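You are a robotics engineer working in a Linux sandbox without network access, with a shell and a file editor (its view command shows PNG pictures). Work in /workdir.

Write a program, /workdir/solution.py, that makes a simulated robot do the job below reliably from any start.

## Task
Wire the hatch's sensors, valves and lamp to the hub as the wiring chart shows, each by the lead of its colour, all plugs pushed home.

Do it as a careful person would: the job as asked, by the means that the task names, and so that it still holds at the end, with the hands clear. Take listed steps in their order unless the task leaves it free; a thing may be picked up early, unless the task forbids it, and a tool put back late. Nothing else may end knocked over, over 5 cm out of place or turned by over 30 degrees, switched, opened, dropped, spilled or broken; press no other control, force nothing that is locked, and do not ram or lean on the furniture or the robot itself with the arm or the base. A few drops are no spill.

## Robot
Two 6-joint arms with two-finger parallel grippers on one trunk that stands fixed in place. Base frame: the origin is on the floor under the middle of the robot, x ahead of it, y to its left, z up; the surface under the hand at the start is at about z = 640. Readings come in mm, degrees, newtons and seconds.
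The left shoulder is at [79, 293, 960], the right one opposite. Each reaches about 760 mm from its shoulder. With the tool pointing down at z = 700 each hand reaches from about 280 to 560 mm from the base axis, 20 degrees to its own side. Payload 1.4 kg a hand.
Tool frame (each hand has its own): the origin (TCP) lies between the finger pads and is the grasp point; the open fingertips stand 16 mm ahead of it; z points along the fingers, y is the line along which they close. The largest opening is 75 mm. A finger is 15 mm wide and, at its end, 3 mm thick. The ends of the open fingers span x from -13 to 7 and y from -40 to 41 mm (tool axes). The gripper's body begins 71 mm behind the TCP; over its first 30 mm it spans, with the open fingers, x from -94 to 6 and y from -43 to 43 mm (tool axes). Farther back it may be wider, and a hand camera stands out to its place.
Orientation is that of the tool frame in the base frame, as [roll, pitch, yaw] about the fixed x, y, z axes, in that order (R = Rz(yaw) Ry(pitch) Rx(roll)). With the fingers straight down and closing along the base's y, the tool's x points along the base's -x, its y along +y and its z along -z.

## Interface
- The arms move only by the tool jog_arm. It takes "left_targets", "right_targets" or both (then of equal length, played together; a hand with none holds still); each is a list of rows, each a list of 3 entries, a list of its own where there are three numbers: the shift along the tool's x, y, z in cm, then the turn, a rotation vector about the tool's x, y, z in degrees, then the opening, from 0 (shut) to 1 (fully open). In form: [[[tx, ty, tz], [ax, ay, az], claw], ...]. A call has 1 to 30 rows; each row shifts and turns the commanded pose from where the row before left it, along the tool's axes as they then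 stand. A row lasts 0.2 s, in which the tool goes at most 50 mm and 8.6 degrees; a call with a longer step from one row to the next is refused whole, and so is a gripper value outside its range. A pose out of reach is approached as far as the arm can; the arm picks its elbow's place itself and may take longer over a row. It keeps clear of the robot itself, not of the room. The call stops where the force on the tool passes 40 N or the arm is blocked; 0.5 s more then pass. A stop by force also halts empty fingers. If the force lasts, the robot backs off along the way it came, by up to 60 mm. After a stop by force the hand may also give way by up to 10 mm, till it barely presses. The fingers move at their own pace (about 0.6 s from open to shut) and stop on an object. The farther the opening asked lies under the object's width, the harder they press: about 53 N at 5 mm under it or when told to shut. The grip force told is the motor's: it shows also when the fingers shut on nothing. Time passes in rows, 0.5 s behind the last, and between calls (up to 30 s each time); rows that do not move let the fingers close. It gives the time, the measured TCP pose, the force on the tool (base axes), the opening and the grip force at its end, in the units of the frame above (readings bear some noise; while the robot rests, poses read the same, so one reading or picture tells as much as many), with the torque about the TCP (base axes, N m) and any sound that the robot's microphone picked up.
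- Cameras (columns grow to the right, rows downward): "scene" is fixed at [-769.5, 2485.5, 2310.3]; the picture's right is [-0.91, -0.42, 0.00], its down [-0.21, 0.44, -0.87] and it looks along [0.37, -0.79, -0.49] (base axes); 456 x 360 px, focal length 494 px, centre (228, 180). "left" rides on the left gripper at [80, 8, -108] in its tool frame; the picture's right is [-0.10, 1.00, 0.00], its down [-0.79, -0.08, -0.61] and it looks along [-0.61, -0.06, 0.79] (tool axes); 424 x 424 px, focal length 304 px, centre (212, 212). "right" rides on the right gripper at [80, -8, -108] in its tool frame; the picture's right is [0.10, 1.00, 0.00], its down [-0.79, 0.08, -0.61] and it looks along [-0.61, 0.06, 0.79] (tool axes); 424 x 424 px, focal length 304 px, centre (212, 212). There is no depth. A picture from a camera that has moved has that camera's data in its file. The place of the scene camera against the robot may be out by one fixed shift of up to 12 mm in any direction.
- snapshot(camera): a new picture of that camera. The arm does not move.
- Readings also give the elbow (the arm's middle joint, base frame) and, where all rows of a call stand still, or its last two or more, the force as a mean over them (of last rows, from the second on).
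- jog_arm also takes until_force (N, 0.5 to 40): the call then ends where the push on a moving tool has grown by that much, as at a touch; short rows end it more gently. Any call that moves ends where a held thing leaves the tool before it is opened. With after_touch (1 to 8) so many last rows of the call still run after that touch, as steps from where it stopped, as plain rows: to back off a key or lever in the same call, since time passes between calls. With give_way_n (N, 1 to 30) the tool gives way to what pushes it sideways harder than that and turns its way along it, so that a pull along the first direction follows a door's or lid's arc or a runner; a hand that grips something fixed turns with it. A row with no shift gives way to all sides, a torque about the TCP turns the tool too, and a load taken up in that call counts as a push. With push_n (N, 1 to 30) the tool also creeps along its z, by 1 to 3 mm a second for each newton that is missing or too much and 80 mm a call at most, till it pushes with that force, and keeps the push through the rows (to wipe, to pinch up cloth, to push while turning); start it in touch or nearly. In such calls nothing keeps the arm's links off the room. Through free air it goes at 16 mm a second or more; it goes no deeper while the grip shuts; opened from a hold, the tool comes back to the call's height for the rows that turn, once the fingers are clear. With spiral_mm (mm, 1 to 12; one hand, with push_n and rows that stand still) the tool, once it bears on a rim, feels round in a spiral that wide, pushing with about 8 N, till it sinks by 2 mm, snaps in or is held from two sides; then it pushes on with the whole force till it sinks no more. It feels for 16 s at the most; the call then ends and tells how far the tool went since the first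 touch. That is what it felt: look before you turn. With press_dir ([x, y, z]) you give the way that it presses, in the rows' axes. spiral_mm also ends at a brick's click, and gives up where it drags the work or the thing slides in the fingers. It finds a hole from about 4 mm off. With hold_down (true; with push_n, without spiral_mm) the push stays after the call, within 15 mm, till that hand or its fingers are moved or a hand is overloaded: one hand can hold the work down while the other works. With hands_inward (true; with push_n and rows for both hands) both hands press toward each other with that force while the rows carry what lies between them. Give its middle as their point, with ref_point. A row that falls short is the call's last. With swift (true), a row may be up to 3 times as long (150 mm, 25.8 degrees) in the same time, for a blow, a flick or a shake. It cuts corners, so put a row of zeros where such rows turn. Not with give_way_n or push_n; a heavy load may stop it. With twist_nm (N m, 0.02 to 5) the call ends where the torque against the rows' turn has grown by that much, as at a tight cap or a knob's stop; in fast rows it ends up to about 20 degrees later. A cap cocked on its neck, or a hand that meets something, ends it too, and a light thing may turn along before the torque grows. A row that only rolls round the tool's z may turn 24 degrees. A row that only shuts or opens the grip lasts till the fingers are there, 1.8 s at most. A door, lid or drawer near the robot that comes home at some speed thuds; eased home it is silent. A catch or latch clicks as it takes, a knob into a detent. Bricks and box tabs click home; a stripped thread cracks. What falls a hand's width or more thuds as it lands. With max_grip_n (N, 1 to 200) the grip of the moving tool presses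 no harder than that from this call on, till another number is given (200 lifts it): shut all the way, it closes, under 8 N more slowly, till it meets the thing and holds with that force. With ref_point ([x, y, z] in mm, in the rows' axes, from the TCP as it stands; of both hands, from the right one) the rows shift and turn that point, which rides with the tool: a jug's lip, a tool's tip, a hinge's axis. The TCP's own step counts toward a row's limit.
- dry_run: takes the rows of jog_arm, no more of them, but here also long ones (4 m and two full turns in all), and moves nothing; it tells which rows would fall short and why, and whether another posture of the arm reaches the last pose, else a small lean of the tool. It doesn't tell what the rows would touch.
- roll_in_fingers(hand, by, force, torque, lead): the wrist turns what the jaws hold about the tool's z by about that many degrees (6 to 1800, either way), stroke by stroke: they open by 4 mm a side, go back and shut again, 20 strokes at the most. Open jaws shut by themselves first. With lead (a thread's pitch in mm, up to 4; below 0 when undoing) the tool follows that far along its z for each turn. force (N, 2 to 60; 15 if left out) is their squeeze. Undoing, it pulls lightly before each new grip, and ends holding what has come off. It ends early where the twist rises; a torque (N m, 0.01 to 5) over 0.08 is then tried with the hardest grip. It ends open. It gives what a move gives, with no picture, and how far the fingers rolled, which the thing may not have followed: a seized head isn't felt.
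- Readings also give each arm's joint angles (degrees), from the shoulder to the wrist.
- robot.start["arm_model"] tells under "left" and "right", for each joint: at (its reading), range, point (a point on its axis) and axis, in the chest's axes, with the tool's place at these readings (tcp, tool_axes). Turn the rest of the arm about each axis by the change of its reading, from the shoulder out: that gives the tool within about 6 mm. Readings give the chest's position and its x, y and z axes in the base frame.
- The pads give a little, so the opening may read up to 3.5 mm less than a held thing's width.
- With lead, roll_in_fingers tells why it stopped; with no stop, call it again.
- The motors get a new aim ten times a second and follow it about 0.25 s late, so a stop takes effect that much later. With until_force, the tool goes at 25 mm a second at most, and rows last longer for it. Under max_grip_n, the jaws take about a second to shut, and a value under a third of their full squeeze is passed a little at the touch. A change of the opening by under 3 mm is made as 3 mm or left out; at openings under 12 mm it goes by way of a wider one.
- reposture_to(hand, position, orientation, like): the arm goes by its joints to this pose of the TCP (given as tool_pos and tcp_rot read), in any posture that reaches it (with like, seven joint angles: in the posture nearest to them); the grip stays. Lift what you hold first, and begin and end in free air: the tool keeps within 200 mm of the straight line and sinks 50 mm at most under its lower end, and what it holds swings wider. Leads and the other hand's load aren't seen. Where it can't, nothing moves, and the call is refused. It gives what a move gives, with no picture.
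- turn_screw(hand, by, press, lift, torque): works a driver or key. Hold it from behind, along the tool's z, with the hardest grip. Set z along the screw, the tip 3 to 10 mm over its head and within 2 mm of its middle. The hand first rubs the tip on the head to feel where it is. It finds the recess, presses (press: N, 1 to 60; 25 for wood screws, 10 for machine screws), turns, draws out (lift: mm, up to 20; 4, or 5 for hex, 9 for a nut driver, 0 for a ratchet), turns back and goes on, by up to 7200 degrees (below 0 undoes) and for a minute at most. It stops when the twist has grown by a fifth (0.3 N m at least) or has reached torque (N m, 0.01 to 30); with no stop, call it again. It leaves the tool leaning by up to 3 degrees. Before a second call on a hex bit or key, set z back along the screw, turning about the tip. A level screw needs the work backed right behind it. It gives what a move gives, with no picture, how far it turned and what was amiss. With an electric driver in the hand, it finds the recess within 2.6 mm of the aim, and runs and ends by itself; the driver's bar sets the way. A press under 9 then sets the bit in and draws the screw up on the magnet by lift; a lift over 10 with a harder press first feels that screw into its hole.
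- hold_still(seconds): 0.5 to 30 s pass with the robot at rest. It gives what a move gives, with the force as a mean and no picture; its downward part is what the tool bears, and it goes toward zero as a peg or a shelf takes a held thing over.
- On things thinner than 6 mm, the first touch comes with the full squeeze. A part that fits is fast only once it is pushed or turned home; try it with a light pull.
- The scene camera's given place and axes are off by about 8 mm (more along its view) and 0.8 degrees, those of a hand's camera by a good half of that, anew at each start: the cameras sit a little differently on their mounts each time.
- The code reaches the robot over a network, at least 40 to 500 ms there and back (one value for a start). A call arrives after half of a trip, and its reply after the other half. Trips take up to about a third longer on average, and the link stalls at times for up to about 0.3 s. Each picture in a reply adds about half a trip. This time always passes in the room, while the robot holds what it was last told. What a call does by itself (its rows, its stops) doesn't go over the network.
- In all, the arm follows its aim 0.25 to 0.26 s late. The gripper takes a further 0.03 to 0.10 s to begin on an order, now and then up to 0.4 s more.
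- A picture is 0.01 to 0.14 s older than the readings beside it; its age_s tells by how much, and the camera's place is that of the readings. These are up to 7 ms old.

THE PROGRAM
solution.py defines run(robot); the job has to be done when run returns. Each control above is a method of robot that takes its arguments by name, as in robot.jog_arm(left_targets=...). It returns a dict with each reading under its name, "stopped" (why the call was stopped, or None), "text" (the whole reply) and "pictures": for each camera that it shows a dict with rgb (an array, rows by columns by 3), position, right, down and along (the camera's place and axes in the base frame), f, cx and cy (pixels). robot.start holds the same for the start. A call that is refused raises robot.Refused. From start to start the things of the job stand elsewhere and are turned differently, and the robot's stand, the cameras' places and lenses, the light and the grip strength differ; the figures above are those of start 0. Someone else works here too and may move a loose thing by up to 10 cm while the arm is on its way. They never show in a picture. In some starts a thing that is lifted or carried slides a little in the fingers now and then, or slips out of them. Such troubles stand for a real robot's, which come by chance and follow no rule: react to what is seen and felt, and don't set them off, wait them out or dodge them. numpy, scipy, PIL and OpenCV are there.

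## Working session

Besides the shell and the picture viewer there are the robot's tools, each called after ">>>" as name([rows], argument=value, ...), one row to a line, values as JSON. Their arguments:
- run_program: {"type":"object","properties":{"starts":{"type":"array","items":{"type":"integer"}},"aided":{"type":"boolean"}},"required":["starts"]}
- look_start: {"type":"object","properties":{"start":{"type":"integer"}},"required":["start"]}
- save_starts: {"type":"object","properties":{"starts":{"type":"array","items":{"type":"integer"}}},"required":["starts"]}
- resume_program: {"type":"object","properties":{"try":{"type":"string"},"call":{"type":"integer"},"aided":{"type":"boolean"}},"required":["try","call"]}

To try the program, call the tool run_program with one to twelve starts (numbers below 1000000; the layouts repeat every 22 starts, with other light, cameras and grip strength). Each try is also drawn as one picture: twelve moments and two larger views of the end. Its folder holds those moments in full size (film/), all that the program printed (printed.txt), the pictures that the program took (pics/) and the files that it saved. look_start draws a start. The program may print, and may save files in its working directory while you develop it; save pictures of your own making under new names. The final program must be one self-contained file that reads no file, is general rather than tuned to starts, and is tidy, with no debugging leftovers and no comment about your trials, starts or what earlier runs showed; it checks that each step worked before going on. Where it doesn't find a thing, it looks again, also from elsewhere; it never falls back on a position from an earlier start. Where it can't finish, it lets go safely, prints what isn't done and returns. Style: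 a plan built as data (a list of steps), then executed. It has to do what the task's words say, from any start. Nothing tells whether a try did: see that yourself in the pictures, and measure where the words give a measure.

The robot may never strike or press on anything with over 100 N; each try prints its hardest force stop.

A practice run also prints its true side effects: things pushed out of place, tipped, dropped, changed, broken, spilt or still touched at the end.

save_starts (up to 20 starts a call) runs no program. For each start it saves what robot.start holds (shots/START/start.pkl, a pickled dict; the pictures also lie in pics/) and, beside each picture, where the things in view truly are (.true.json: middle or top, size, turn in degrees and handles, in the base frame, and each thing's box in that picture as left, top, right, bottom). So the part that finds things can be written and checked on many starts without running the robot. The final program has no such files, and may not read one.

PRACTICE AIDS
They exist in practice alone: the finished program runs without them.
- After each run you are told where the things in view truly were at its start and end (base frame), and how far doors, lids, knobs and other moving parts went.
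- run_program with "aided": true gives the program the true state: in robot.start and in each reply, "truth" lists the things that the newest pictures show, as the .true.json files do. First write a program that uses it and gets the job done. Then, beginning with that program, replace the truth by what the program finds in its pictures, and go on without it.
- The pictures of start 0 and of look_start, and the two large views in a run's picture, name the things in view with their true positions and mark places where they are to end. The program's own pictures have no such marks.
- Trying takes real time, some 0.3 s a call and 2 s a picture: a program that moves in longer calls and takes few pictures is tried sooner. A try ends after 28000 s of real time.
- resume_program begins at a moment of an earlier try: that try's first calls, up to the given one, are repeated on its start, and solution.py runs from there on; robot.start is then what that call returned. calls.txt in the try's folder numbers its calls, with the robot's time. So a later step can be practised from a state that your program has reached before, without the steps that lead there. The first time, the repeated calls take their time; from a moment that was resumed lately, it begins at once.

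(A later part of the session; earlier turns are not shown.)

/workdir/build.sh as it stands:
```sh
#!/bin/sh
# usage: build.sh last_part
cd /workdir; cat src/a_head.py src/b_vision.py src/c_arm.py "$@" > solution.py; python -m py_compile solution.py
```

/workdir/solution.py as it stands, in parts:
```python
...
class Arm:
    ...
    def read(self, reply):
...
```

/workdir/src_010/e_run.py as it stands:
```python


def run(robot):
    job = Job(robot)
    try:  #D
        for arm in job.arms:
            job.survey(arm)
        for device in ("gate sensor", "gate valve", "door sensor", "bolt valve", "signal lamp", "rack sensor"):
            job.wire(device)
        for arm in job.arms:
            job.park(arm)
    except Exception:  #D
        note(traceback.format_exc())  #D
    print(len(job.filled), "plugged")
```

```bash
cd /workdir && sed -n 1,400p src/d_job.py
```

```text
# ---------------------------------------------------------------- the job

Grasp = namedtuple("Grasp", "cost arm plug hold turn")

# How far a plug's tip is from home when it bears on the socket's ring, when it has entered, and when it is seated.
ON_RING, ENTERED, SEATED = -9.3, -8.3, -2.5
# Square millimetres of another lead between the fingers that would get caught.
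CROWDED = 10


def hand_points():
    """Points all over the fingers, the gripper's body and the camera, in the tool frame."""
    fingers = [np.linspace(start, end, 8) for corners in finger_corners(FINGER, PICK_OPENING)
               for start, end in zip(corners, corners[1:])]
    body = itertools.product(np.linspace(-94, 9, 6), np.linspace(-50, 50, 6), (-66, -100))
    camera = itertools.product((62, 87, 112), (-32, 0, 32), (-92, -135))
    return np.concatenate([*fingers, list(body), list(camera)])


class Job:
    """What is known of the leads and sockets, and the steps that work on them."""

    HAND_POINTS = hand_points()
    PLACES = np.array([frame(x, y, PLUG_RADIUS, yaw=yaw) @ inv(GRIP_SPOT) for x in range(-126, 20, 18)
                       for y in range(-280, 281, 20) for yaw in (-75, -50, -25, 0, 25, 50, 75)])

    def __init__(self, robot):
        self.loose = {colour: [] for colour in COLOURS}
        self.filled, self.seated = {}, set()
        self.cables = CableMap()
        self.arms = []
        self.arms += [Arm(robot, side, self.arms, self.filled) for side in ("left", "right")]

    # getting about

    def park(self, arm):
        place = hand_at(300, arm.sign * 420, 900)
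        if norm((arm.told_pose - place)[:3, 3]) > 40:
            arm.go(*arm.goals_for(aloft(arm.pose)), arm.joints_for_told(place, arm.EASY_POSTURE), rest=0)

    def make_room(self, arm):
        for other in self.arms:
            if other is not arm:
                self.park(other)

    def is_clear(self, hand):
        """Whether a hand in this pose, and on its way down to it, keeps off the devices and their plugs."""
        x, y, z = carry(hand, self.HAND_POINTS).T
        top = np.select([np.abs(y) < HUB_HALF + 5, y > 0, x < FACE_X + 12], [HUB_TOP, DEVICE_TOP, DEVICE_TOP], LAMP_TOP)
        touching = (x > BACK_X + 15) | (x > FACE_X - 3) & (np.abs(y) < 315) & (z < top + 4)
        for name in self.filled:
            touching |= (x > HOME_X - BOOT_END - 3) & (np.abs(y - SOCKETS[name]) < 8) & (z < SOCKET_Z + 9)
        return not touching.any()

    def visit(self, hand):
        """Take whichever arm gets there best to this pose. Gives that arm, or None."""
        for arm in sorted(self.arms, key=lambda arm: -np.nan_to_num(arm.joints_for(hand)[2])):
            if arm.room_at(hand) > -8:
                self.make_room(arm)
                if arm.can_follow(aloft(arm.pose), aloft(hand), hand):
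                    arm.move(aloft(arm.pose), aloft(hand), hand)
                    return arm
        return None

    # looking about

    def look(self, arm, **options):
        """Take a picture, and bring the map of cables and the list of loose plugs up to date."""
        picture = arm.look(**options)
        self.cables.update(picture.without(inv(arm.mount), gripper_hulls(arm.opening)))
        for colour, known in self.loose.items():
            taken = [plug_hull(socket_pose(name)) for name in self.sockets_with(colour)]
            seen = find_plugs(picture.without(picture.view, taken), colour) if len(taken) < 2 else []
            for plug in seen: show_plug(picture, colour, plug)  #D
            unseen = [plug for plug in known if all(norm(middle(plug) - middle(other)) > 160 for other in seen)]
            self.loose[colour] = (seen + unseen)[:2 - len(taken)]
        return picture

    def sockets_with(self, colour):
        return [name for name in self.filled if self.filled[name] == colour]

    def forget(self, colour, plug):
        self.loose[colour] = [other for other in self.loose[colour] if other is not plug]

    def survey(self, arm):
        """Calibrate an arm from a few views of the plate."""
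        self.look(arm, at_fingers=True)
        y = np.clip(carry(arm.pose @ inv(arm.told_pose), [[400, arm.sign * 230, 800]])[0, 1], -280, 280)
        for pose, claw in ((hand_at(-70, y, 200, 0, -15), FULL_OPENING), (hand_at(-80, y, 130, 0, -15), 40)):
            arm.claw = claw
            arm.move(pose)
            self.look(arm, at_fingers=True)
        arm.claw = PICK_OPENING
        for pose in (hand_at(0, y, 100, -25 * np.sign(y), 30), hand_at(0, y, 80, 25 * np.sign(y), 20)):
            arm.move(pose)
            arm.look()
        note("fix", arm.fix * arm.FIX_SPREAD)  #D
        self.park(arm)

    def search(self, colour, near):
        """Look over the plate, beginning near this y, till the loose plugs of this colour have shown."""
        views = [hand_at(-50, y, 200, 0, -10) for y in sorted((-200, 0, 200), key=lambda y: abs(y - near))]
        views += [hand_at(x, y, 130, yaw, tilt) for x, yaw, tilt in ((40, 20, 0), (-70, -20, -20))
                  for y in sorted(range(-300, 301, 120), key=lambda y: abs(y - near))]
        for view in views:
            if len(self.loose[colour] + self.sockets_with(colour)) == 2:
                break
            arm = self.visit(view)
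            if arm:
                self.look(arm)
        if not self.loose[colour]:
            raise Trouble(f"no loose {colour} plug is to be seen")

    def inspect(self):
        """Look along the row of sockets. Only the plugs that are seen to be home go on counting as seated."""
        self.seated.clear()
        for y in (220, 50, -50, -220):
            arm = self.visit(hand_at(30, y, 140, 0, 15))
            if arm:
                picture = arm.look()
                for socket in [name for name in self.filled if abs(SOCKETS[name] - y) < 66]:
                    plug = find_in_socket(picture, self.filled[socket], socket)
                    if plug is not None and plug[0, 3] > HOME_X + SEATED:
                        self.seated.add(socket)

    # choosing

    def grasps(self, arm, plug, hold):
        """The ways in which this arm can take a plug, the best first. The fingers turn one that lies askew."""
        turns = range(-30, 31, 5)
        hands = np.array([hand_for(plug, hold, turn) for turn in turns])
        rooms = arm.room_at(np.array([hands, raised(hands, 100)])).min(0)
        grasps = [Grasp(turn ** 2 / 30 + max(10 - room, 0), arm, plug, hold, turn)
                  for turn, hand, room in zip(turns, hands, rooms) if room > 2 and self.is_clear(hand)]
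        return sorted(grasps, key=lambda grasp: grasp.cost)

    def can_do(self, grasp, place):
        """Whether the arm can take the plug like this and bring it to that place."""
        hand, end = hand_for(grasp.plug, grasp.hold, grasp.turn), hand_for(place, grasp.hold)
        self.make_room(grasp.arm)
        return grasp.arm.can_follow(aloft(grasp.arm.pose), aloft(hand), hand, aloft(hand), aloft(end), end)

    def choose_direct(self, plug, socket):
        """The best grasp by which a plug gets straight to its socket, or None."""
        options = []
        for arm in self.arms:
            room = arm.room_at(hand_for(socket_pose(socket)))
            if room > 5:
                options += [(grasp.cost + max(20 - room, 0), grasp) for grasp in self.grasps(arm, plug, LEANING)]
        options.sort(key=lambda option: option[0])
        return next((grasp for _, grasp in options if self.can_do(grasp, socket_pose(socket))), None)

    def rank_places(self, colour, plug, socket):
        """Places to lay a plug down, with their costs: near, free, within the lead's reach and handy for the socket."""
        way = untwist(inv(plug) @ self.PLACES)
        costs = norm(way[:, :2], axis=1) / 10 + np.abs(way[:, 5]) / 10 + self.cables.clutter(colour, self.PLACES) / 2
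        costs += self.cables.clutter(colour, self.PLACES, margin=14) / 20
        for name in self.sockets_with(colour):
            span = carry(self.PLACES, [[-BOOT_END, 0, 0]])[:, 0] - carry(socket_pose(name), [[-BOOT_END, 0, 0]])
            costs += 3 * np.maximum(norm(span, axis=1) - 0.85 * CABLE_LENGTH, 0)
        best = np.argsort(costs)[:500]
        takers = [arm for arm in self.arms if arm.room_at(hand_for(socket_pose(socket))) > 5]
        if not takers:
            raise Trouble(f"no hand reaches {socket}")
        rooms = np.max([arm.room_at(hand_for(self.PLACES[best])) for arm in takers], axis=0)
        costs = costs[best] + 3 * np.maximum(25 - rooms, 0)
        return self.PLACES[best[np.argsort(costs)[:100]]], np.sort(costs)[:100]

    def choose_relay(self, colour, plug, socket):
        """A grasp for a plug, and a place from where an arm can then take it to its socket."""
        places, costs = self.rank_places(colour, plug, socket)
        options = []
        for arm, hold in itertools.product(self.arms, (LEANING, UPRIGHT, frame(yaw=180) @ UPRIGHT)):
            for grasp in self.grasps(arm, plug, hold)[:5:2]:
                reached = np.flatnonzero(arm.room_at(hand_for(places, hold)) > 3)[:5]
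                options += [(grasp.cost + costs[n], grasp, places[n]) for n in reached
                            if self.is_clear(hand_for(places[n], hold)) and self.is_clear(hand_for(places[n]))]
        for _, grasp, place in sorted(options, key=lambda option: option[0]):
            if self.can_do(grasp, place):
                return grasp, place
        self.forget(colour, plug)
        raise Trouble(f"no hand can get at the {colour} plug")

    # handling a plug

    def approach(self, colour, grasp):
        """Go over a plug and look again. Gives the grasp as it is now, or None if the plug has moved."""
        arm, hand = grasp.arm, hand_for(grasp.plug, grasp.hold, grasp.turn)
        arm.claw = PICK_OPENING
        arm.move(aloft(arm.pose), aloft(hand), raised(hand, 50))
        self.forget(colour, grasp.plug)
        self.look(arm)
        there = [plug for plug in self.loose[colour] if np.abs(untwist(inv(grasp.plug) @ plug)).max() < 8]
        return grasp._replace(plug=there[0]) if there else None

    def take(self, colour, grasp):
        """Lower the fingers round a plug, steering by the camera, and grip it."""
        arm, plug = grasp.arm, grasp.plug
        self.forget(colour, plug)
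        for height, pace in ((14, 20), (0, 8)):
            shift = np.clip(((plug - grasp.plug) @ GRIP_SPOT)[:3, 3], [-9, -9, -1], [9, 9, 1])
            arm.move(frame(*shift) @ raised(hand_for(grasp.plug, grasp.hold, grasp.turn), height), fine=True, pace=pace)
            picture = arm.look()
            plug, share = match_plug(picture, colour, plug, plug_doubt(0.8, 1.2, 0.8, 0.01, 0.3, 2))
            show_plug(picture, colour, plug); note("plug", eul(plug), share, "hand", eul(inv(plug @ GRIP_SPOT) @ arm.pose @ inv(grasp.hold)))  #D
            if share < 0.45:
                raise Trouble(f"the {colour} plug is not between the fingers")
        spot = grasp.hold @ inv(arm.pose) @ plug @ GRIP_SPOT
        arm.grip(0)
        if not GRIPPED_OPENINGS[0] < arm.opening < GRIPPED_OPENINGS[1]:
            raise Trouble(f"the fingers did not close on the {colour} plug alone")
        arm.planned = inv(GRIP_SPOT @ grasp.hold)
        arm.gripped = arm.held = arm.planned @ frame(spot[0, 3], 0, spot[2, 3])

    def let_go(self, arm):
        arm.grip(PICK_OPENING)
        arm.planned = arm.gripped = arm.held = None
        arm.move(raised(arm.pose, 55), pace=15)

    def put_down(self, arm, place):
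        hand = place @ inv(arm.planned)
        arm.move(aloft(arm.pose), aloft(hand), raised(hand, 15), pace=30)
        arm.move(raised(hand, 2), fine=True, pace=8)
        self.let_go(arm)
        self.look(arm)

    def draw_aside(self, colour, grasp):
        """Take a plug with the fingertips alone, above the cables next to it, and move it away from them."""
        shifts = np.array([[x, side * y, 0, 0, 0, 0] for x in (0, -15) for y in (14, 22, 32) for side in (1, -1)])
        places = grasp.plug @ GRIP_SPOT @ frame(yaw=grasp.turn) @ inv(GRIP_SPOT) @ twist(shifts)
        costs = sum(self.cables.clutter(colour, places, margin) for margin in (0, 6)) + norm(shifts, axis=1) / 2
        costs += [500 * (not self.is_clear(hand_for(place, grasp.hold)) or ground(middle(place)) < 0) for place in places]
        note("NOTE aside", shifts[costs.argmin(), :2], costs.min())  #D
        arm, hold = grasp.arm, raised(grasp.hold, 1.6 * CABLE_RADIUS)
        self.take(colour, grasp._replace(hold=hold))
        end = hand_for(places[costs.argmin()], hold)
        arm.move(raised(arm.pose, 6), raised(end, 6), raised(end, 1), fine=True, pace=8)
        self.let_go(arm)
        self.look(arm)

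    def check_held(self, arm, colour, strained=False):
        """Look how the plug sits in the fingers. Gives its pose."""
        picture = arm.look(strained=strained)
        if arm.opening < GRIPPED_OPENINGS[0]:
            raise Trouble(f"the {colour} plug slipped out of the fingers")
        plug, share = match_plug(picture, colour, arm.pose @ arm.gripped, plug_doubt(0.7, 0.5, 0.5, 0.01, 0.6, 0.6))
        slid, slid_share = match_plug(picture, colour, arm.pose @ arm.gripped, plug_doubt(2.5, 0.4, 2.5, 0.01, 6, 1))
        note("held", eul(GRIP_SPOT @ LEANING @ inv(arm.pose) @ plug), share, "wide", eul(inv(plug) @ slid), slid_share)  #D
        if slid_share > share + 0.15:
            plug, share, arm.gripped = slid, slid_share, inv(arm.pose) @ slid
            note("SLID", untwist(inv(arm.planned @ GRIP_SPOT) @ arm.gripped @ GRIP_SPOT)[[0, 2, 4]])  #D
        show_plug(picture, colour, plug)  #D
        arm.held = inv(arm.pose) @ plug
        shift = np.abs(untwist(inv(arm.planned @ GRIP_SPOT) @ arm.held @ GRIP_SPOT))
        if not strained and (share < 0.4 or np.any(shift > [7, 2, 4, 5, 8, 5])):
            raise Trouble(f"the {colour} plug has shifted in the fingers")
        return plug

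    def line_up(self, arm, colour, home):
        """Bring the held plug's tip to the socket's mouth. Gives how far the joints trail their aim there."""
        def trail_now():
            return (arm.aim - arm.joints) * [1, 1, 1, 0, 0, 0]

        for _ in range(4):
            final = arm.goals_for(home @ frame(x=-6) @ inv(arm.held))[0]
            far = norm((arm.pose @ arm.held - home)[1:3, 3]) > 15
            way = arm.goals_for(aloft(arm.pose), aloft(home @ frame(x=-60) @ inv(arm.held))) if far else []
            arm.go(*way, arm.steered(final, home @ frame(x=-40)), pace=30, rest=0)
            arm.go(arm.steered(final, home @ frame(x=-29)), pace=4)
            trail = trail_now()
            for gap in (20, 13, None):
                miss = untwist(inv(home) @ self.check_held(arm, colour))
                note("miss", miss)  #D
                trail = 0.35 * trail + 0.65 * trail_now()
                entering = arm.tool_at(arm.steered(arm.joints, home @ frame(x=-6))) @ arm.held
                if norm(untwist(inv(home) @ entering)[4:]) > 3:
                    break
                if gap:
                    arm.go(arm.steered(arm.joints, home @ frame(x=-gap)) + trail, pace=3)
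                elif norm(miss[1:3]) < 3:
                    return trail
        raise Trouble(f"the {colour} plug does not line up with its socket")

    def push_in(self, arm, colour, home):
        """Enter the held plug gently, then push it harder and harder till it snaps. False if it does not go in."""
        trail, start = self.line_up(arm, colour, home), arm.joints

        def pressing(depth, force, drop=0.0):
            joints = arm.steered(start, home @ frame(depth, 0, -drop)) + trail
            return joints + arm.lead_for(joints, force)

        arm.go(pressing(-6, 0), pace=3, rest=0)
        arm.go(pressing(-6, 7.5), pace=10)
        depth = self.check_held(arm, colour, strained=True)[0, 3] - HOME_X
        note("ENTRY", untwist(inv(home) @ arm.pose @ arm.held))  #D
        if depth > ENTERED:
            for aim, force in ((-2, 18), (0, 20), (2, 20.8)):
                stopped = arm.drive([pressing(aim, force, 0.6)], pace=12, rest=3)
                note("PUSH", "snap" * arm.heard_snap, arm.force)  #D
                if stopped or arm.heard_snap:
                    break
            snapped = arm.heard_snap
            arm.go(arm.joints, pace=25)
            if snapped or arm.heard_snap:
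                return True
            depth = self.check_held(arm, colour, strained=True)[0, 3] - HOME_X
            note("AFTER", untwist(inv(home) @ arm.pose @ arm.held))  #D
            if depth > SEATED:
                return True
        # The camera judges the plug's distance poorly; where it met the ring tells that better.
        sight = (inv(arm.held) @ arm.mount)[:3, 3]
        arm.go(pressing(-6, 0), pace=25, rest=0)
        arm.go(pressing(-18, 0), pace=5, rest=0)
        arm.gripped = arm.held = arm.held @ frame(*sight / sight[0] * np.clip(ON_RING - depth, -2.5, 4))
        return False

    def insert(self, arm, colour, socket):
        if not any(self.push_in(arm, colour, socket_pose(socket)) for _ in range(4)):
            raise Trouble(f"the {colour} plug does not go into {socket}")
        self.filled[socket] = colour
        self.let_go(arm)

    def check_seat(self, colour, socket):
        """Look closely at a plug in its socket. One that is not home is drawn out and pushed in anew."""
        above = raised(hand_for(socket_pose(socket)), 55)
        near = [arm for arm in self.arms if np.abs(untwist(inv(above) @ arm.pose)).max() < 7]
        arm = near[0] if near else self.visit(above)
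        if arm is None:
            raise Trouble(f"no hand reaches {socket}")
        plug = find_in_socket(self.look(arm), colour, socket)
        if plug is None:
            del self.filled[socket]
        elif plug[0, 3] > HOME_X + SEATED:
            self.seated.add(socket)
        else:
            note("NOTE reseat")  #D
            self.take(colour, Grasp(0, arm, plug, LEANING, 0))
            del self.filled[socket]
            arm.move(frame(x=-12) @ arm.pose, fine=True, pace=4)
            self.insert(arm, colour, socket)

    def recover(self, colour, socket):
        """Get the hands empty and up, after something has gone wrong."""
        for arm in self.arms:
            if arm.held is not None and arm.opening > GRIPPED_OPENINGS[0]:
                if (arm.pose @ arm.held)[0, 3] > FACE_X - 15:
                    arm.move(frame(x=-25) @ arm.pose, pace=10)
                for place in self.rank_places(colour, arm.pose @ arm.held, socket)[0]:
                    hand = place @ inv(arm.planned)
                    if self.is_clear(hand) and arm.can_follow(aloft(arm.pose), aloft(hand), hand):
                        self.put_down(arm, place)
                        break
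            if arm.claw == 0:
                self.let_go(arm)

    def fetch(self, colour, socket, side, wary):
        """Bring the lead's end on this side (1 for left, -1 for right) one move nearer to being plugged in."""
        self.search(colour, 200 * side)
        plug = max(self.loose[colour], key=lambda plug: side * plug[1, 3])
        grasp, place = self.choose_direct(plug, socket), None
        if grasp is None:
            grasp, place = self.choose_relay(colour, plug, socket)
        note("CHOSE" if place is None else "RELAY", colour, socket, grasp.arm.side, eul(plug), "turn", grasp.turn, *([] if place is None else [grasp.hold is LEANING, eul(place)]))  #D
        grasp = self.approach(colour, grasp)
        if grasp is None:
            return
        if self.cables.clutter(colour, grasp.plug[None])[0] > 0.5: note("NOTE clutter", self.cables.clutter(colour, grasp.plug[None]))  #D
        if wary and self.cables.clutter(colour, grasp.plug[None])[0] > CROWDED:
            self.draw_aside(colour, grasp)
            return
        self.take(colour, grasp)
        if place is None:
            self.insert(grasp.arm, colour, socket)
        else:
            self.put_down(grasp.arm, place)

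    def plug_in(self, colour, socket, side):
        for attempt in range(14):
            if socket in self.seated:
                return
            try:
                self.recover(colour, socket)
                if socket in self.filled:
                    self.check_seat(colour, socket)
                else:
                    self.fetch(colour, socket, side, wary=attempt % 5 < 4)
            except Trouble as trouble:
                note("TROUBLE", trouble)  #D
        self.recover(colour, socket)
```

```bash
cd /workdir && sed -n '401,$p' src/d_job.py; cat src/e_run.py; cat dev/ev.sh
```

```text
def run(robot):
    job = Job(robot)
    chart = [("door sensor", "yellow", "hub port 2"), ("rack sensor", "green", "hub port 4"), ("gate sensor", "orange", "hub port 1"),
             ("bolt valve", "blue", "hub port 6"), ("gate valve", "purple", "hub port 3"), ("signal lamp", "red", "hub port 5")]
    try:  #D
        for arm in job.arms:
            job.survey(arm)
        for view in (hand_at(-40, 0, 390, 0, 49), hand_at(-70, 60, 400, -10, 47)):
            for arm in job.arms: arm.claw = FULL_OPENING
            arm = job.visit(view)
            note("CHART", arm and arm.look().number)
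        for colour in COLOURS:
            job.search(colour, 0)
        chart.sort(key=lambda row: -np.mean([middle(plug)[0] for plug in job.loose[row[1]]]))
        plan = []
        for device, colour, port in chart:
            side = np.sign(SOCKETS[device])
            plan += [(job.plug_in, colour, device, side), (job.plug_in, colour, port, -side)]
        for step, *arguments in plan + [(job.inspect,)] + plan + [(job.park, arm) for arm in job.arms]:
            step(*arguments)
    except Exception:  #D
        note(traceback.format_exc())  #D
    print(len(job.seated), "plugged")
#!/bin/bash
# compact event list
for r in "$@"; do echo "== $r"; grep -E "CHOSE|RELAY|TROUBLE|ENTRY|PUSH|SEATED|SLID|Error|dry|seek|CHART|CHECK|NOTE" /workdir/runs/$r/log.txt | python3 -c "
import sys,re
out=''
for l in sys.stdin:
    l=l.strip(); t,r=l.split(' ',1) if ' ' in l else ('',l)
    v=[re.findall(r'-?[\d.]+',x) for x in re.findall(r'\[(.*?)\]',r)]
    if r.startswith(('CHOSE','RELAY')):
        r=re.sub(r'\[(\S+) (\S+) (\S+) \S+ \S+ (\S+)\]',lambda m:'(%.0f,%.0f,%.0f|%.0f)'%tuple(map(float,m.groups())),r); out+='\n'+t+' '+r.replace('CHOSE ','').replace('hub port ','P').replace(' cost ',' c').replace(' turn ',' t')
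    elif r.startswith('ENTRY'): out+=' E(%s,%s,%s)'%tuple(v[0][:3])
    elif r.startswith('PUSH'): out+=' snap' if 'snap' in r else ' nosnap'
    elif r.startswith('SEATED'): out+=' S%s'%v[0][0]+('' if float(r.split()[-1])>.7 else '?'+r.split()[-1])
    elif r.startswith('seek plate True') and int(t)<100: pass
    elif r.startswith('dry'): out+=' dry'
    else: out+=' <'+r[:150]+'>'
print(out[1:] if out[:1]=='\n' else out)"; done
```

```bash
cd /workdir && ./build.sh src/d_job.py src/e_run.py && python3 -c "import ast;ast.parse(open('solution.py').read())" && wc -l solution.py && ls runs | tail -3; df -h /workdir | tail -1
```

```text
1244 solution.py
010_start5
010_start8
010_start9
/dev/vda        252G  2.5G   79G   4% /
```

>>> run_program(starts=[0,2,3,4,6,7,10,13,14,15], aided=true)

```text
start 0: the program ran to its end; ended at 521 s after 392 calls; force stops 0; side effects: none; picture: runs/011_start0/film.png
truly, at the start (base frame, mm): yellow lead middle [384.0, -71.0, 650.0]; yellow plug middle [385.0, 176.0, 654.0], turned -180.0 degrees; yellow plug middle [383.0, -318.0, 654.0], turned -177.0 degrees; orange lead middle [456.0, -71.0, 650.0]; orange plug middle [457.0, 176.0, 654.0], turned -180.0 degrees; orange plug middle [455.0, -318.0, 654.0], turned -177.0 degrees; blue lead middle [349.0, -1.0, 650.0]; blue plug middle [349.0, 246.0, 654.0], turned -176.0 degrees; blue plug middle [347.0, -247.0, 654.0], turned -178.0 degrees; purple lead middle [421.0, -1.0, 650.0]; purple plug middle [421.0, 246.0, 654.0], turned -180.0 degrees; purple plug middle [419.0, -248.0, 654.0], turned -177.0 degrees; red lead middle [313.0, -71.0, 650.0]; red plug middle [313.0, 176.0, 654.0], turned -1.0 degrees; hatch wiring plate middle [421.0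, -36.0, 686.0], turned -90.0 degrees
truly, at the end (base frame, mm): yellow lead middle [405.0, 103.0, 661.0]; yellow plug middle [515.0, 14.0, 682.0], turned -89.0 degrees; green lead middle [395.0, 66.0, 665.0]; green plug middle [516.0, -54.0, 681.0], turned -94.0 degrees; orange lead middle [395.0, 51.0, 663.0]; orange plug middle [514.0, 118.0, 682.0], turned -76.0 degrees; orange plug middle [515.0, 48.0, 682.0], turned -90.0 degrees; blue lead middle [389.0, -163.0, 663.0]; blue plug middle [517.0, -122.0, 682.0], turned -89.0 degrees; blue plug middle [518.0, -192.0, 681.0], turned -110.0 degrees; purple lead middle [405.0, -116.0, 660.0]; purple plug middle [516.0, -20.0, 682.0], turned -88.0 degrees; purple plug middle [519.0, -257.0, 682.0], turned 100.0 degrees; red lead middle [399.0, -206.0, 662.0]; red plug middle [517.0, -88.0, 682.0], turned 88.0 degrees; red plug middle [519.0, -322.0, 682.0], turned 89.0 degrees
12 plugged

start 2: the program ran to its end; ended at 473 s after 362 calls; force stops 0; side effects: none; picture: runs/011_start2/film.png
truly, at the start (base frame, mm): yellow lead middle [373.0, -201.0, 650.0]; yellow plug middle [369.0, 46.0, 654.0], turned -179.0 degrees; yellow plug middle [375.0, -448.0, 654.0], turned -177.0 degrees; green lead middle [264.0, -132.0, 650.0]; green plug middle [260.0, 114.0, 654.0], turned -178.0 degrees; green plug middle [266.0, -379.0, 654.0], turned -178.0 degrees; orange lead middle [445.0, -200.0, 650.0]; orange plug middle [441.0, 47.0, 654.0], turned -179.0 degrees; orange plug middle [447.0, -447.0, 654.0], turned -177.0 degrees; blue lead middle [336.0, -131.0, 650.0]; blue plug middle [332.0, 115.0, 654.0], turned -176.0 degrees; blue plug middle [338.0, -378.0, 654.0], turned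 -177.0 degrees; purple lead middle [408.0, -130.0, 650.0]; purple plug middle [404.0, 116.0, 654.0], turned -179.0 degrees; purple plug middle [410.0, -377.0, 654.0], turned -177.0 degrees; red lead middle [301.0, -202.0, 650.0]
truly, at the end (base frame, mm): yellow lead middle [391.0, -23.0, 662.0]; yellow plug middle [500.0, 120.0, 682.0], turned -86.0 degrees; yellow plug middle [503.0, -114.0, 682.0], turned -89.0 degrees; green lead middle [383.0, -60.0, 666.0]; green plug middle [501.0, 56.0, 682.0], turned 91.0 degrees; green plug middle [504.0, -181.0, 682.0], turned -88.0 degrees; orange lead middle [381.0, -73.0, 664.0]; orange plug middle [502.0, -9.0, 682.0], turned 3.0 degrees; orange plug middle [503.0, -80.0, 682.0], turned -90.0 degrees; blue lead middle [377.0, -291.0, 663.0]; blue plug middle [505.0, -249.0, 682.0], turned -87.0 degrees; purple lead middle [394.0, -241.0, 661.0]; purple plug middle [504.0, -147.0, 682.0], turned -89.0 degrees; purple plug middle [507.0, -384.0, 682.0], turned 105.0 degrees; red lead middle [388.0, -335.0, 662.0]; red plug middle [505.0, -215.0, 682.0], turned 89.0 degrees
12 plugged

start 3: the program ran to its end; ended at 531 s after 376 calls; force stops 0; side effects: none; picture: runs/011_start3/film.png
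truly, at the start (base frame, mm): yellow lead middle [376.0, -230.0, 650.0]; yellow plug middle [390.0, 16.0, 654.0], turned 177.0 degrees; yellow plug middle [360.0, -476.0, 654.0], turned 179.0 degrees; green lead middle [272.0, -154.0, 650.0]; green plug middle [287.0, 93.0, 654.0], turned 177.0 degrees; orange lead middle [447.0, -235.0, 650.0]; orange plug middle [462.0, 12.0, 654.0], turned 177.0 degrees; orange plug middle [432.0, -481.0, 654.0], turned 179.0 degrees; blue lead middle [344.0, -158.0, 650.0]; blue plug middle [359.0, 88.0, 654.0], turned -180.0 degrees; blue plug middle [328.0, -404.0, 654.0], turned 179.0 degrees; purple lead middle [416.0, -162.0, 650.0]; purple plug middle [431.0, 84.0, 654.0], turned 177.0 degrees; purple plug middle [400.0, -409.0, 654.0], turned 179.0 degrees; red lead middle [304.0, -226.0, 650.0]; red plug middle [318.0, 20.0, 654.0], turned -4.0 degrees
truly, at the end (base frame, mm): yellow lead middle [402.0, -51.0, 661.0]; yellow plug middle [521.0, 81.0, 682.0], turned 76.0 degrees; yellow plug middle [507.0, -152.0, 682.0], turned -93.0 degrees; green lead middle [391.0, -91.0, 665.0]; green plug middle [517.0, 17.0, 682.0], turned -79.0 degrees; green plug middle [503.0, -220.0, 682.0], turned -96.0 degrees; orange lead middle [390.0, -106.0, 664.0]; orange plug middle [513.0, -48.0, 682.0], turned -53.0 degrees; orange plug middle [509.0, -118.0, 682.0], turned -94.0 degrees; blue lead middle [368.0, -321.0, 663.0]; blue plug middle [499.0, -288.0, 681.0], turned -90.0 degrees; blue plug middle [494.0, -358.0, 682.0], turned -109.0 degrees; purple lead middle [389.0, -271.0, 660.0]; purple plug middle [505.0, -186.0, 682.0], turned -93.0 degrees; purple plug middle [490.0, -423.0, 682.0], turned 92.0 degrees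; red lead middle [374.0, -364.0, 662.0]
12 plugged

start 4: the program ran to its end; ended at 519 s after 394 calls; force stops 0; side effects: none; picture: runs/011_start4/film.png
truly, at the start (base frame, mm): yellow lead middle [333.0, -161.0, 650.0]; yellow plug middle [346.0, 85.0, 654.0], turned 177.0 degrees; yellow plug middle [319.0, -407.0, 654.0], turned 180.0 degrees; green lead middle [229.0, -85.0, 650.0]; green plug middle [242.0, 161.0, 654.0], turned 178.0 degrees; green plug middle [215.0, -332.0, 654.0], turned 178.0 degrees; orange lead middle [405.0, -165.0, 650.0]; orange plug middle [418.0, 81.0, 654.0], turned 177.0 degrees; orange plug middle [391.0, -411.0, 654.0], turned 180.0 degrees; blue lead middle [301.0, -89.0, 650.0]; blue plug middle [314.0, 157.0, 654.0], turned -179.0 degrees; blue plug middle [287.0, -336.0, 654.0], turned 179.0 degrees; purple lead middle [373.0, -93.0, 650.0]; purple plug middle [386.0, 153.0, 654.0], turned 177.0 degrees; purple plug middle [359.0, -339.0, 654.0], turned 180.0 degrees; red lead middle [261.0, -157.0, 650.0]
truly, at the end (base frame, mm): yellow lead middle [363.0, 17.0, 662.0]; yellow plug middle [483.0, 151.0, 682.0], turned -91.0 degrees; yellow plug middle [468.0, -82.0, 682.0], turned -93.0 degrees; green lead middle [352.0, -21.0, 665.0]; green plug middle [479.0, 87.0, 682.0], turned -43.0 degrees; green plug middle [464.0, -150.0, 682.0], turned -97.0 degrees; orange lead middle [350.0, -34.0, 664.0]; orange plug middle [475.0, 22.0, 682.0], turned -69.0 degrees; orange plug middle [470.0, -48.0, 682.0], turned -95.0 degrees; blue lead middle [328.0, -249.0, 663.0]; blue plug middle [459.0, -217.0, 682.0], turned -93.0 degrees; blue plug middle [455.0, -287.0, 682.0],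 turned 102.0 degrees; purple lead middle [348.0, -202.0, 661.0]; purple plug middle [466.0, -115.0, 682.0], turned -93.0 degrees; red lead middle [335.0, -293.0, 662.0]; red plug middle [462.0, -184.0, 682.0], turned 85.0 degrees
12 plugged

start 6: the program ran to its end; ended at 578 s after 378 calls; force stops 0; side effects: none; picture: runs/011_start6/film.png
truly, at the start (base frame, mm): yellow lead middle [416.0, 57.0, 650.0]; yellow plug middle [418.0, 304.0, 654.0], turned -180.0 degrees; yellow plug middle [414.0, -190.0, 654.0], turned -178.0 degrees; green lead middle [309.0, 128.0, 650.0]; green plug middle [310.0, 375.0, 654.0], turned -180.0 degrees; green plug middle [307.0, -119.0, 654.0], turned -179.0 degrees; orange lead middle [488.0, 57.0, 650.0]; orange plug middle [490.0, 303.0, 654.0], turned -180.0 degrees; orange plug middle [486.0, -190.0, 654.0], turned -178.0 degrees; blue lead middle [381.0, 127.0, 650.0]; blue plug middle [382.0, 374.0, 654.0], turned -177.0 degrees; blue plug middle [379.0, -119.0, 654.0], turned -178.0 degrees; purple lead middle [453.0, 127.0, 650.0]; purple plug middle [454.0, 373.0, 654.0], turned -180.0 degrees; purple plug middle [451.0, -120.0, 654.0], turned -178.0 degrees; red lead middle [344.0, 58.0, 650.0]
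truly, at the end (base frame, mm): yellow lead middle [438.0, 234.0, 661.0]; yellow plug middle [548.0, 141.0, 682.0], turned -89.0 degrees; green lead middle [429.0, 193.0, 665.0]; green plug middle [549.0, 73.0, 682.0], turned -92.0 degrees; orange lead middle [424.0, 190.0, 663.0]; orange plug middle [548.0, 175.0, 682.0], turned -91.0 degrees; blue lead middle [421.0, -32.0, 661.0]; blue plug middle [549.0, 5.0, 682.0], turned -87.0 degrees; blue plug middle [549.0, -65.0, 682.0], turned -120.0 degrees; purple lead middle [437.0, 13.0, 661.0]; purple plug middle [549.0, 108.0, 682.0], turned -88.0 degrees; purple plug middle [550.0, -129.0, 682.0], turned -94.0 degrees; red lead middle [429.0, -78.0, 665.0]; red plug middle [549.0, 40.0, 682.0], turned -90.0 degrees; red plug middle [550.0, -194.0, 682.0], turned -90.0 degrees
12 plugged

start 7: the program ran to its end; ended at 869 s after 636 calls; force stops 0; side effects: none; picture: runs/011_start7/film.png
truly, at the start (base frame, mm): yellow lead middle [398.0, 12.0, 650.0]; yellow plug middle [381.0, 258.0, 654.0], turned -176.0 degrees; yellow plug middle [413.0, -234.0, 654.0], turned -174.0 degrees; green lead middle [285.0, 75.0, 650.0]; green plug middle [301.0, -171.0, 654.0], turned -175.0 degrees; orange lead middle [470.0, 17.0, 650.0]; orange plug middle [453.0, 263.0, 654.0], turned -176.0 degrees; orange plug middle [485.0, -229.0, 654.0], turned -174.0 degrees; blue lead middle [357.0, 80.0, 650.0]; blue plug middle [341.0, 326.0, 654.0], turned -173.0 degrees; blue plug middle [373.0, -167.0, 654.0], turned -174.0 degrees; purple lead middle [429.0, 84.0, 650.0]; purple plug middle [413.0, 331.0, 654.0], turned -176.0 degrees; purple plug middle [445.0, -162.0, 654.0], turned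 -173.0 degrees; red lead middle [326.0, 8.0, 650.0]; red plug middle [309.0, 254.0, 654.0], turned 3.0 degrees
truly, at the end (base frame, mm): yellow lead middle [413.0, 195.0, 661.0]; yellow plug middle [529.0, 107.0, 682.0], turned -86.0 degrees; green lead middle [406.0, 152.0, 666.0]; green plug middle [533.0, 40.0, 682.0], turned -87.0 degrees; orange lead middle [402.0, 148.0, 661.0]; orange plug middle [527.0, 141.0, 682.0], turned -88.0 degrees; blue lead middle [410.0, -67.0, 662.0]; blue plug middle [537.0, -28.0, 682.0], turned 92.0 degrees; blue plug middle [541.0, -98.0, 682.0], turned 94.0 degrees; purple lead middle [425.0, -25.0, 661.0]; purple plug middle [531.0, 74.0, 682.0], turned -86.0 degrees; purple plug middle [544.0, -163.0, 681.0], turned -92.0 degrees; red lead middle [421.0, -118.0, 665.0]; red plug middle [535.0, 6.0, 682.0], turned -88.0 degrees; red plug middle [548.0, -228.0, 682.0], turned -89.0 degrees
12 plugged

start 10: the program ran to its end; ended at 607 s after 383 calls; force stops 0; side effects: none; picture: runs/011_start10/film.png
truly, at the start (base frame, mm): yellow lead middle [411.0, -54.0, 650.0]; yellow plug middle [407.0, 193.0, 654.0], turned -179.0 degrees; yellow plug middle [413.0, -301.0, 654.0], turned -176.0 degrees; green lead middle [302.0, 14.0, 650.0]; green plug middle [298.0, 261.0, 654.0], turned -178.0 degrees; green plug middle [304.0, -232.0, 654.0], turned -178.0 degrees; orange lead middle [483.0, -53.0, 650.0]; orange plug middle [479.0, 194.0, 654.0], turned -179.0 degrees; orange plug middle [485.0, -300.0, 654.0], turned -176.0 degrees; blue lead middle [374.0, 15.0, 650.0]; blue plug middle [370.0, 262.0, 654.0], turned -175.0 degrees; blue plug middle [376.0, -231.0, 654.0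], turned -177.0 degrees; purple lead middle [446.0, 17.0, 650.0]; purple plug middle [442.0, 263.0, 654.0], turned -179.0 degrees; purple plug middle [448.0, -230.0, 654.0], turned -176.0 degrees; red lead middle [339.0, -55.0, 650.0]
truly, at the end (base frame, mm): yellow lead middle [429.0, 122.0, 661.0]; yellow plug middle [541.0, 33.0, 682.0], turned -87.0 degrees; green lead middle [420.0, 83.0, 665.0]; green plug middle [537.0, 202.0, 682.0], turned -84.0 degrees; green plug middle [543.0, -35.0, 682.0], turned -91.0 degrees; orange lead middle [420.0, 69.0, 663.0]; orange plug middle [538.0, 137.0, 682.0], turned -63.0 degrees; orange plug middle [540.0, 67.0, 682.0], turned -90.0 degrees; blue lead middle [417.0, -145.0, 663.0]; blue plug middle [545.0, -103.0, 682.0], turned -88.0 degrees; blue plug middle [546.0, -173.0, 682.0], turned -100.0 degrees; purple lead middle [432.0, -97.0, 660.0]; purple plug middle [542.0, -1.0, 682.0], turned -87.0 degrees; purple plug middle [548.0, -238.0, 682.0], turned -95.0 degrees; red lead middle [427.0, -188.0, 662.0]; red plug middle [544.0, -69.0, 682.0], turned 87.0 degrees
12 plugged

start 13: the program ran to its end; ended at 1376 s after 1101 calls; force stops 0; side effects: none; picture: runs/011_start13/film.png
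truly, at the start (base frame, mm): yellow lead middle [319.0, -14.0, 650.0]; yellow plug middle [325.0, 233.0, 654.0], turned 179.0 degrees; yellow plug middle [312.0, -261.0, 654.0], turned -179.0 degrees; orange lead middle [391.0, -16.0, 650.0]; orange plug middle [397.0, 231.0, 654.0], turned 179.0 degrees; orange plug middle [384.0, -263.0, 654.0], turned -179.0 degrees; blue lead middle [285.0, 57.0, 650.0]; blue plug middle [291.0, 304.0, 654.0], turned -178.0 degrees; blue plug middle [278.0, -190.0, 654.0], turned -179.0 degrees; purple lead middle [357.0, 55.0, 650.0]; purple plug middle [363.0, 302.0, 654.0], turned 179.0 degrees; purple plug middle [350.0, -192.0, 654.0], turned -179.0 degrees; red lead middle [247.0, -12.0, 650.0]; red plug middle [253.0, 234.0, 654.0], turned -2.0 degrees; hatch wiring plate middle [357.0, 20.0, 686.0], turned -91.0 degrees
truly, at the end (base frame, mm): yellow lead middle [370.0, 158.0, 662.0]; yellow plug middle [470.0, 69.0, 682.0], turned -90.0 degrees; green lead middle [355.0, 140.0, 664.0]; green plug middle [466.0, 2.0, 681.0], turned -98.0 degrees; orange lead middle [351.0, 120.0, 662.0]; orange plug middle [476.0, 173.0, 682.0], turned -61.0 degrees; orange plug middle [472.0, 103.0, 682.0], turned -95.0 degrees; blue plug middle [462.0, -66.0, 682.0], turned -93.0 degrees; blue plug middle [457.0, -136.0, 681.0], turned -99.0 degrees; purple lead middle [348.0, -55.0, 661.0]; purple plug middle [468.0, 36.0, 682.0], turned -93.0 degrees; purple plug middle [453.0, -201.0, 681.0], turned -98.0 degrees; red lead middle [337.0, -140.0, 663.0]; red plug middle [449.0, -266.0, 682.0], turned -92.0 degrees
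12 plugged

start 14: the program ran to its end; ended at 1352 s after 1016 calls; force stops 0; side effects: none; picture: runs/011_start14/film.png
truly, at the start (base frame, mm): yellow lead middle [332.0, -173.0, 650.0]; yellow plug middle [350.0, 73.0, 654.0], turned 176.0 degrees; yellow plug middle [313.0, -419.0, 654.0], turned 178.0 degrees; green lead middle [229.0, -95.0, 650.0]; green plug middle [247.0, 151.0, 654.0], turned 177.0 degrees; orange lead middle [403.0, -178.0, 650.0]; orange plug middle [421.0, 68.0, 654.0], turned 176.0 degrees; orange plug middle [384.0, -424.0, 654.0], turned 178.0 degrees; blue lead middle [301.0, -100.0, 650.0]; blue plug middle [319.0, 146.0, 654.0], turned 179.0 degrees; blue plug middle [282.0, -346.0, 654.0], turned 178.0 degrees; purple lead middle [373.0, -106.0, 650.0]; purple plug middle [391.0, 140.0, 654.0], turned 176.0 degrees; purple plug middle [354.0, -352.0, 654.0], turned 178.0 degrees; red lead middle [260.0, -167.0, 650.0]; red plug middle [278.0, 79.0, 654.0], turned -5.0 degrees
truly, at the end (base frame, mm): yellow lead middle [403.0, -18.0, 661.0]; yellow plug middle [510.0, 131.0, 682.0], turned -28.0 degrees; yellow plug middle [504.0, -103.0, 681.0], turned -94.0 degrees; green lead middle [334.0, -76.0, 659.0]; green plug middle [510.0, 66.0, 682.0], turned 94.0 degrees; orange lead middle [384.0, -53.0, 662.0]; orange plug middle [508.0, 2.0, 682.0], turned -18.0 degrees; orange plug middle [506.0, -69.0, 682.0], turned -93.0 degrees; blue lead middle [396.0, -207.0, 664.0]; blue plug middle [500.0, -238.0, 681.0], turned -89.0 degrees; blue plug middle [496.0, -308.0, 682.0], turned -90.0 degrees; purple lead middle [386.0, -231.0, 660.0]; purple plug middle [503.0, -136.0, 682.0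], turned -92.0 degrees; purple plug middle [495.0, -373.0, 682.0], turned 111.0 degrees; red lead middle [359.0, -296.0, 660.0]; red plug middle [434.0, -124.0, 656.0], turned 125.0 degrees
9 plugged

start 15: the program ran to its end; ended at 608 s after 444 calls; force stops 0; side effects: none; picture: runs/011_start15/film.png
truly, at the start (base frame, mm): yellow lead middle [362.0, -146.0, 650.0]; yellow plug middle [362.0, 101.0, 654.0], turned -180.0 degrees; yellow plug middle [362.0, -393.0, 654.0], turned -177.0 degrees; green lead middle [254.0, -76.0, 650.0]; green plug middle [254.0, 171.0, 654.0], turned -179.0 degrees; orange lead middle [434.0, -146.0, 650.0]; orange plug middle [434.0, 101.0, 654.0], turned -180.0 degrees; orange plug middle [434.0, -393.0, 654.0], turned -177.0 degrees; blue lead middle [327.0, -76.0, 650.0]; blue plug middle [326.0, 171.0, 654.0], turned -176.0 degrees; blue plug middle [326.0, -323.0, 654.0], turned -178.0 degrees; purple lead middle [398.0, -76.0, 650.0]; purple plug middle [398.0, 171.0, 654.0], turned -180.0 degrees; purple plug middle [398.0, -323.0, 654.0], turned -177.0 degrees; red lead middle [290.0, -146.0, 650.0]; red plug middle [290.0, 101.0, 654.0], turned 0.0 degrees
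truly, at the end (base frame, mm): yellow lead middle [392.0, 15.0, 662.0]; yellow plug middle [489.0, 173.0, 682.0], turned -87.0 degrees; green lead middle [370.0, 4.0, 664.0]; green plug middle [489.0, 109.0, 682.0], turned 62.0 degrees; green plug middle [489.0, -128.0, 682.0], turned -92.0 degrees; orange lead middle [367.0, -16.0, 661.0]; orange plug middle [489.0, 44.0, 682.0], turned -67.0 degrees; orange plug middle [489.0, -26.0, 682.0], turned -91.0 degrees; blue lead middle [384.0, -174.0, 665.0]; blue plug middle [489.0, -196.0, 682.0], turned -90.0 degrees; blue plug middle [489.0, -266.0, 682.0], turned -108.0 degrees; purple lead middle [372.0, -201.0, 659.0]; purple plug middle [489.0, -331.0, 682.0], turned -109.0 degrees; red lead middle [398.0, -231.0, 666.0]; red plug middle [489.0, -162.0, 682.0], turned -91.0 degrees; red plug middle [488.0, -396.0, 682.0], turned -99.0 degrees
12 plugged
```

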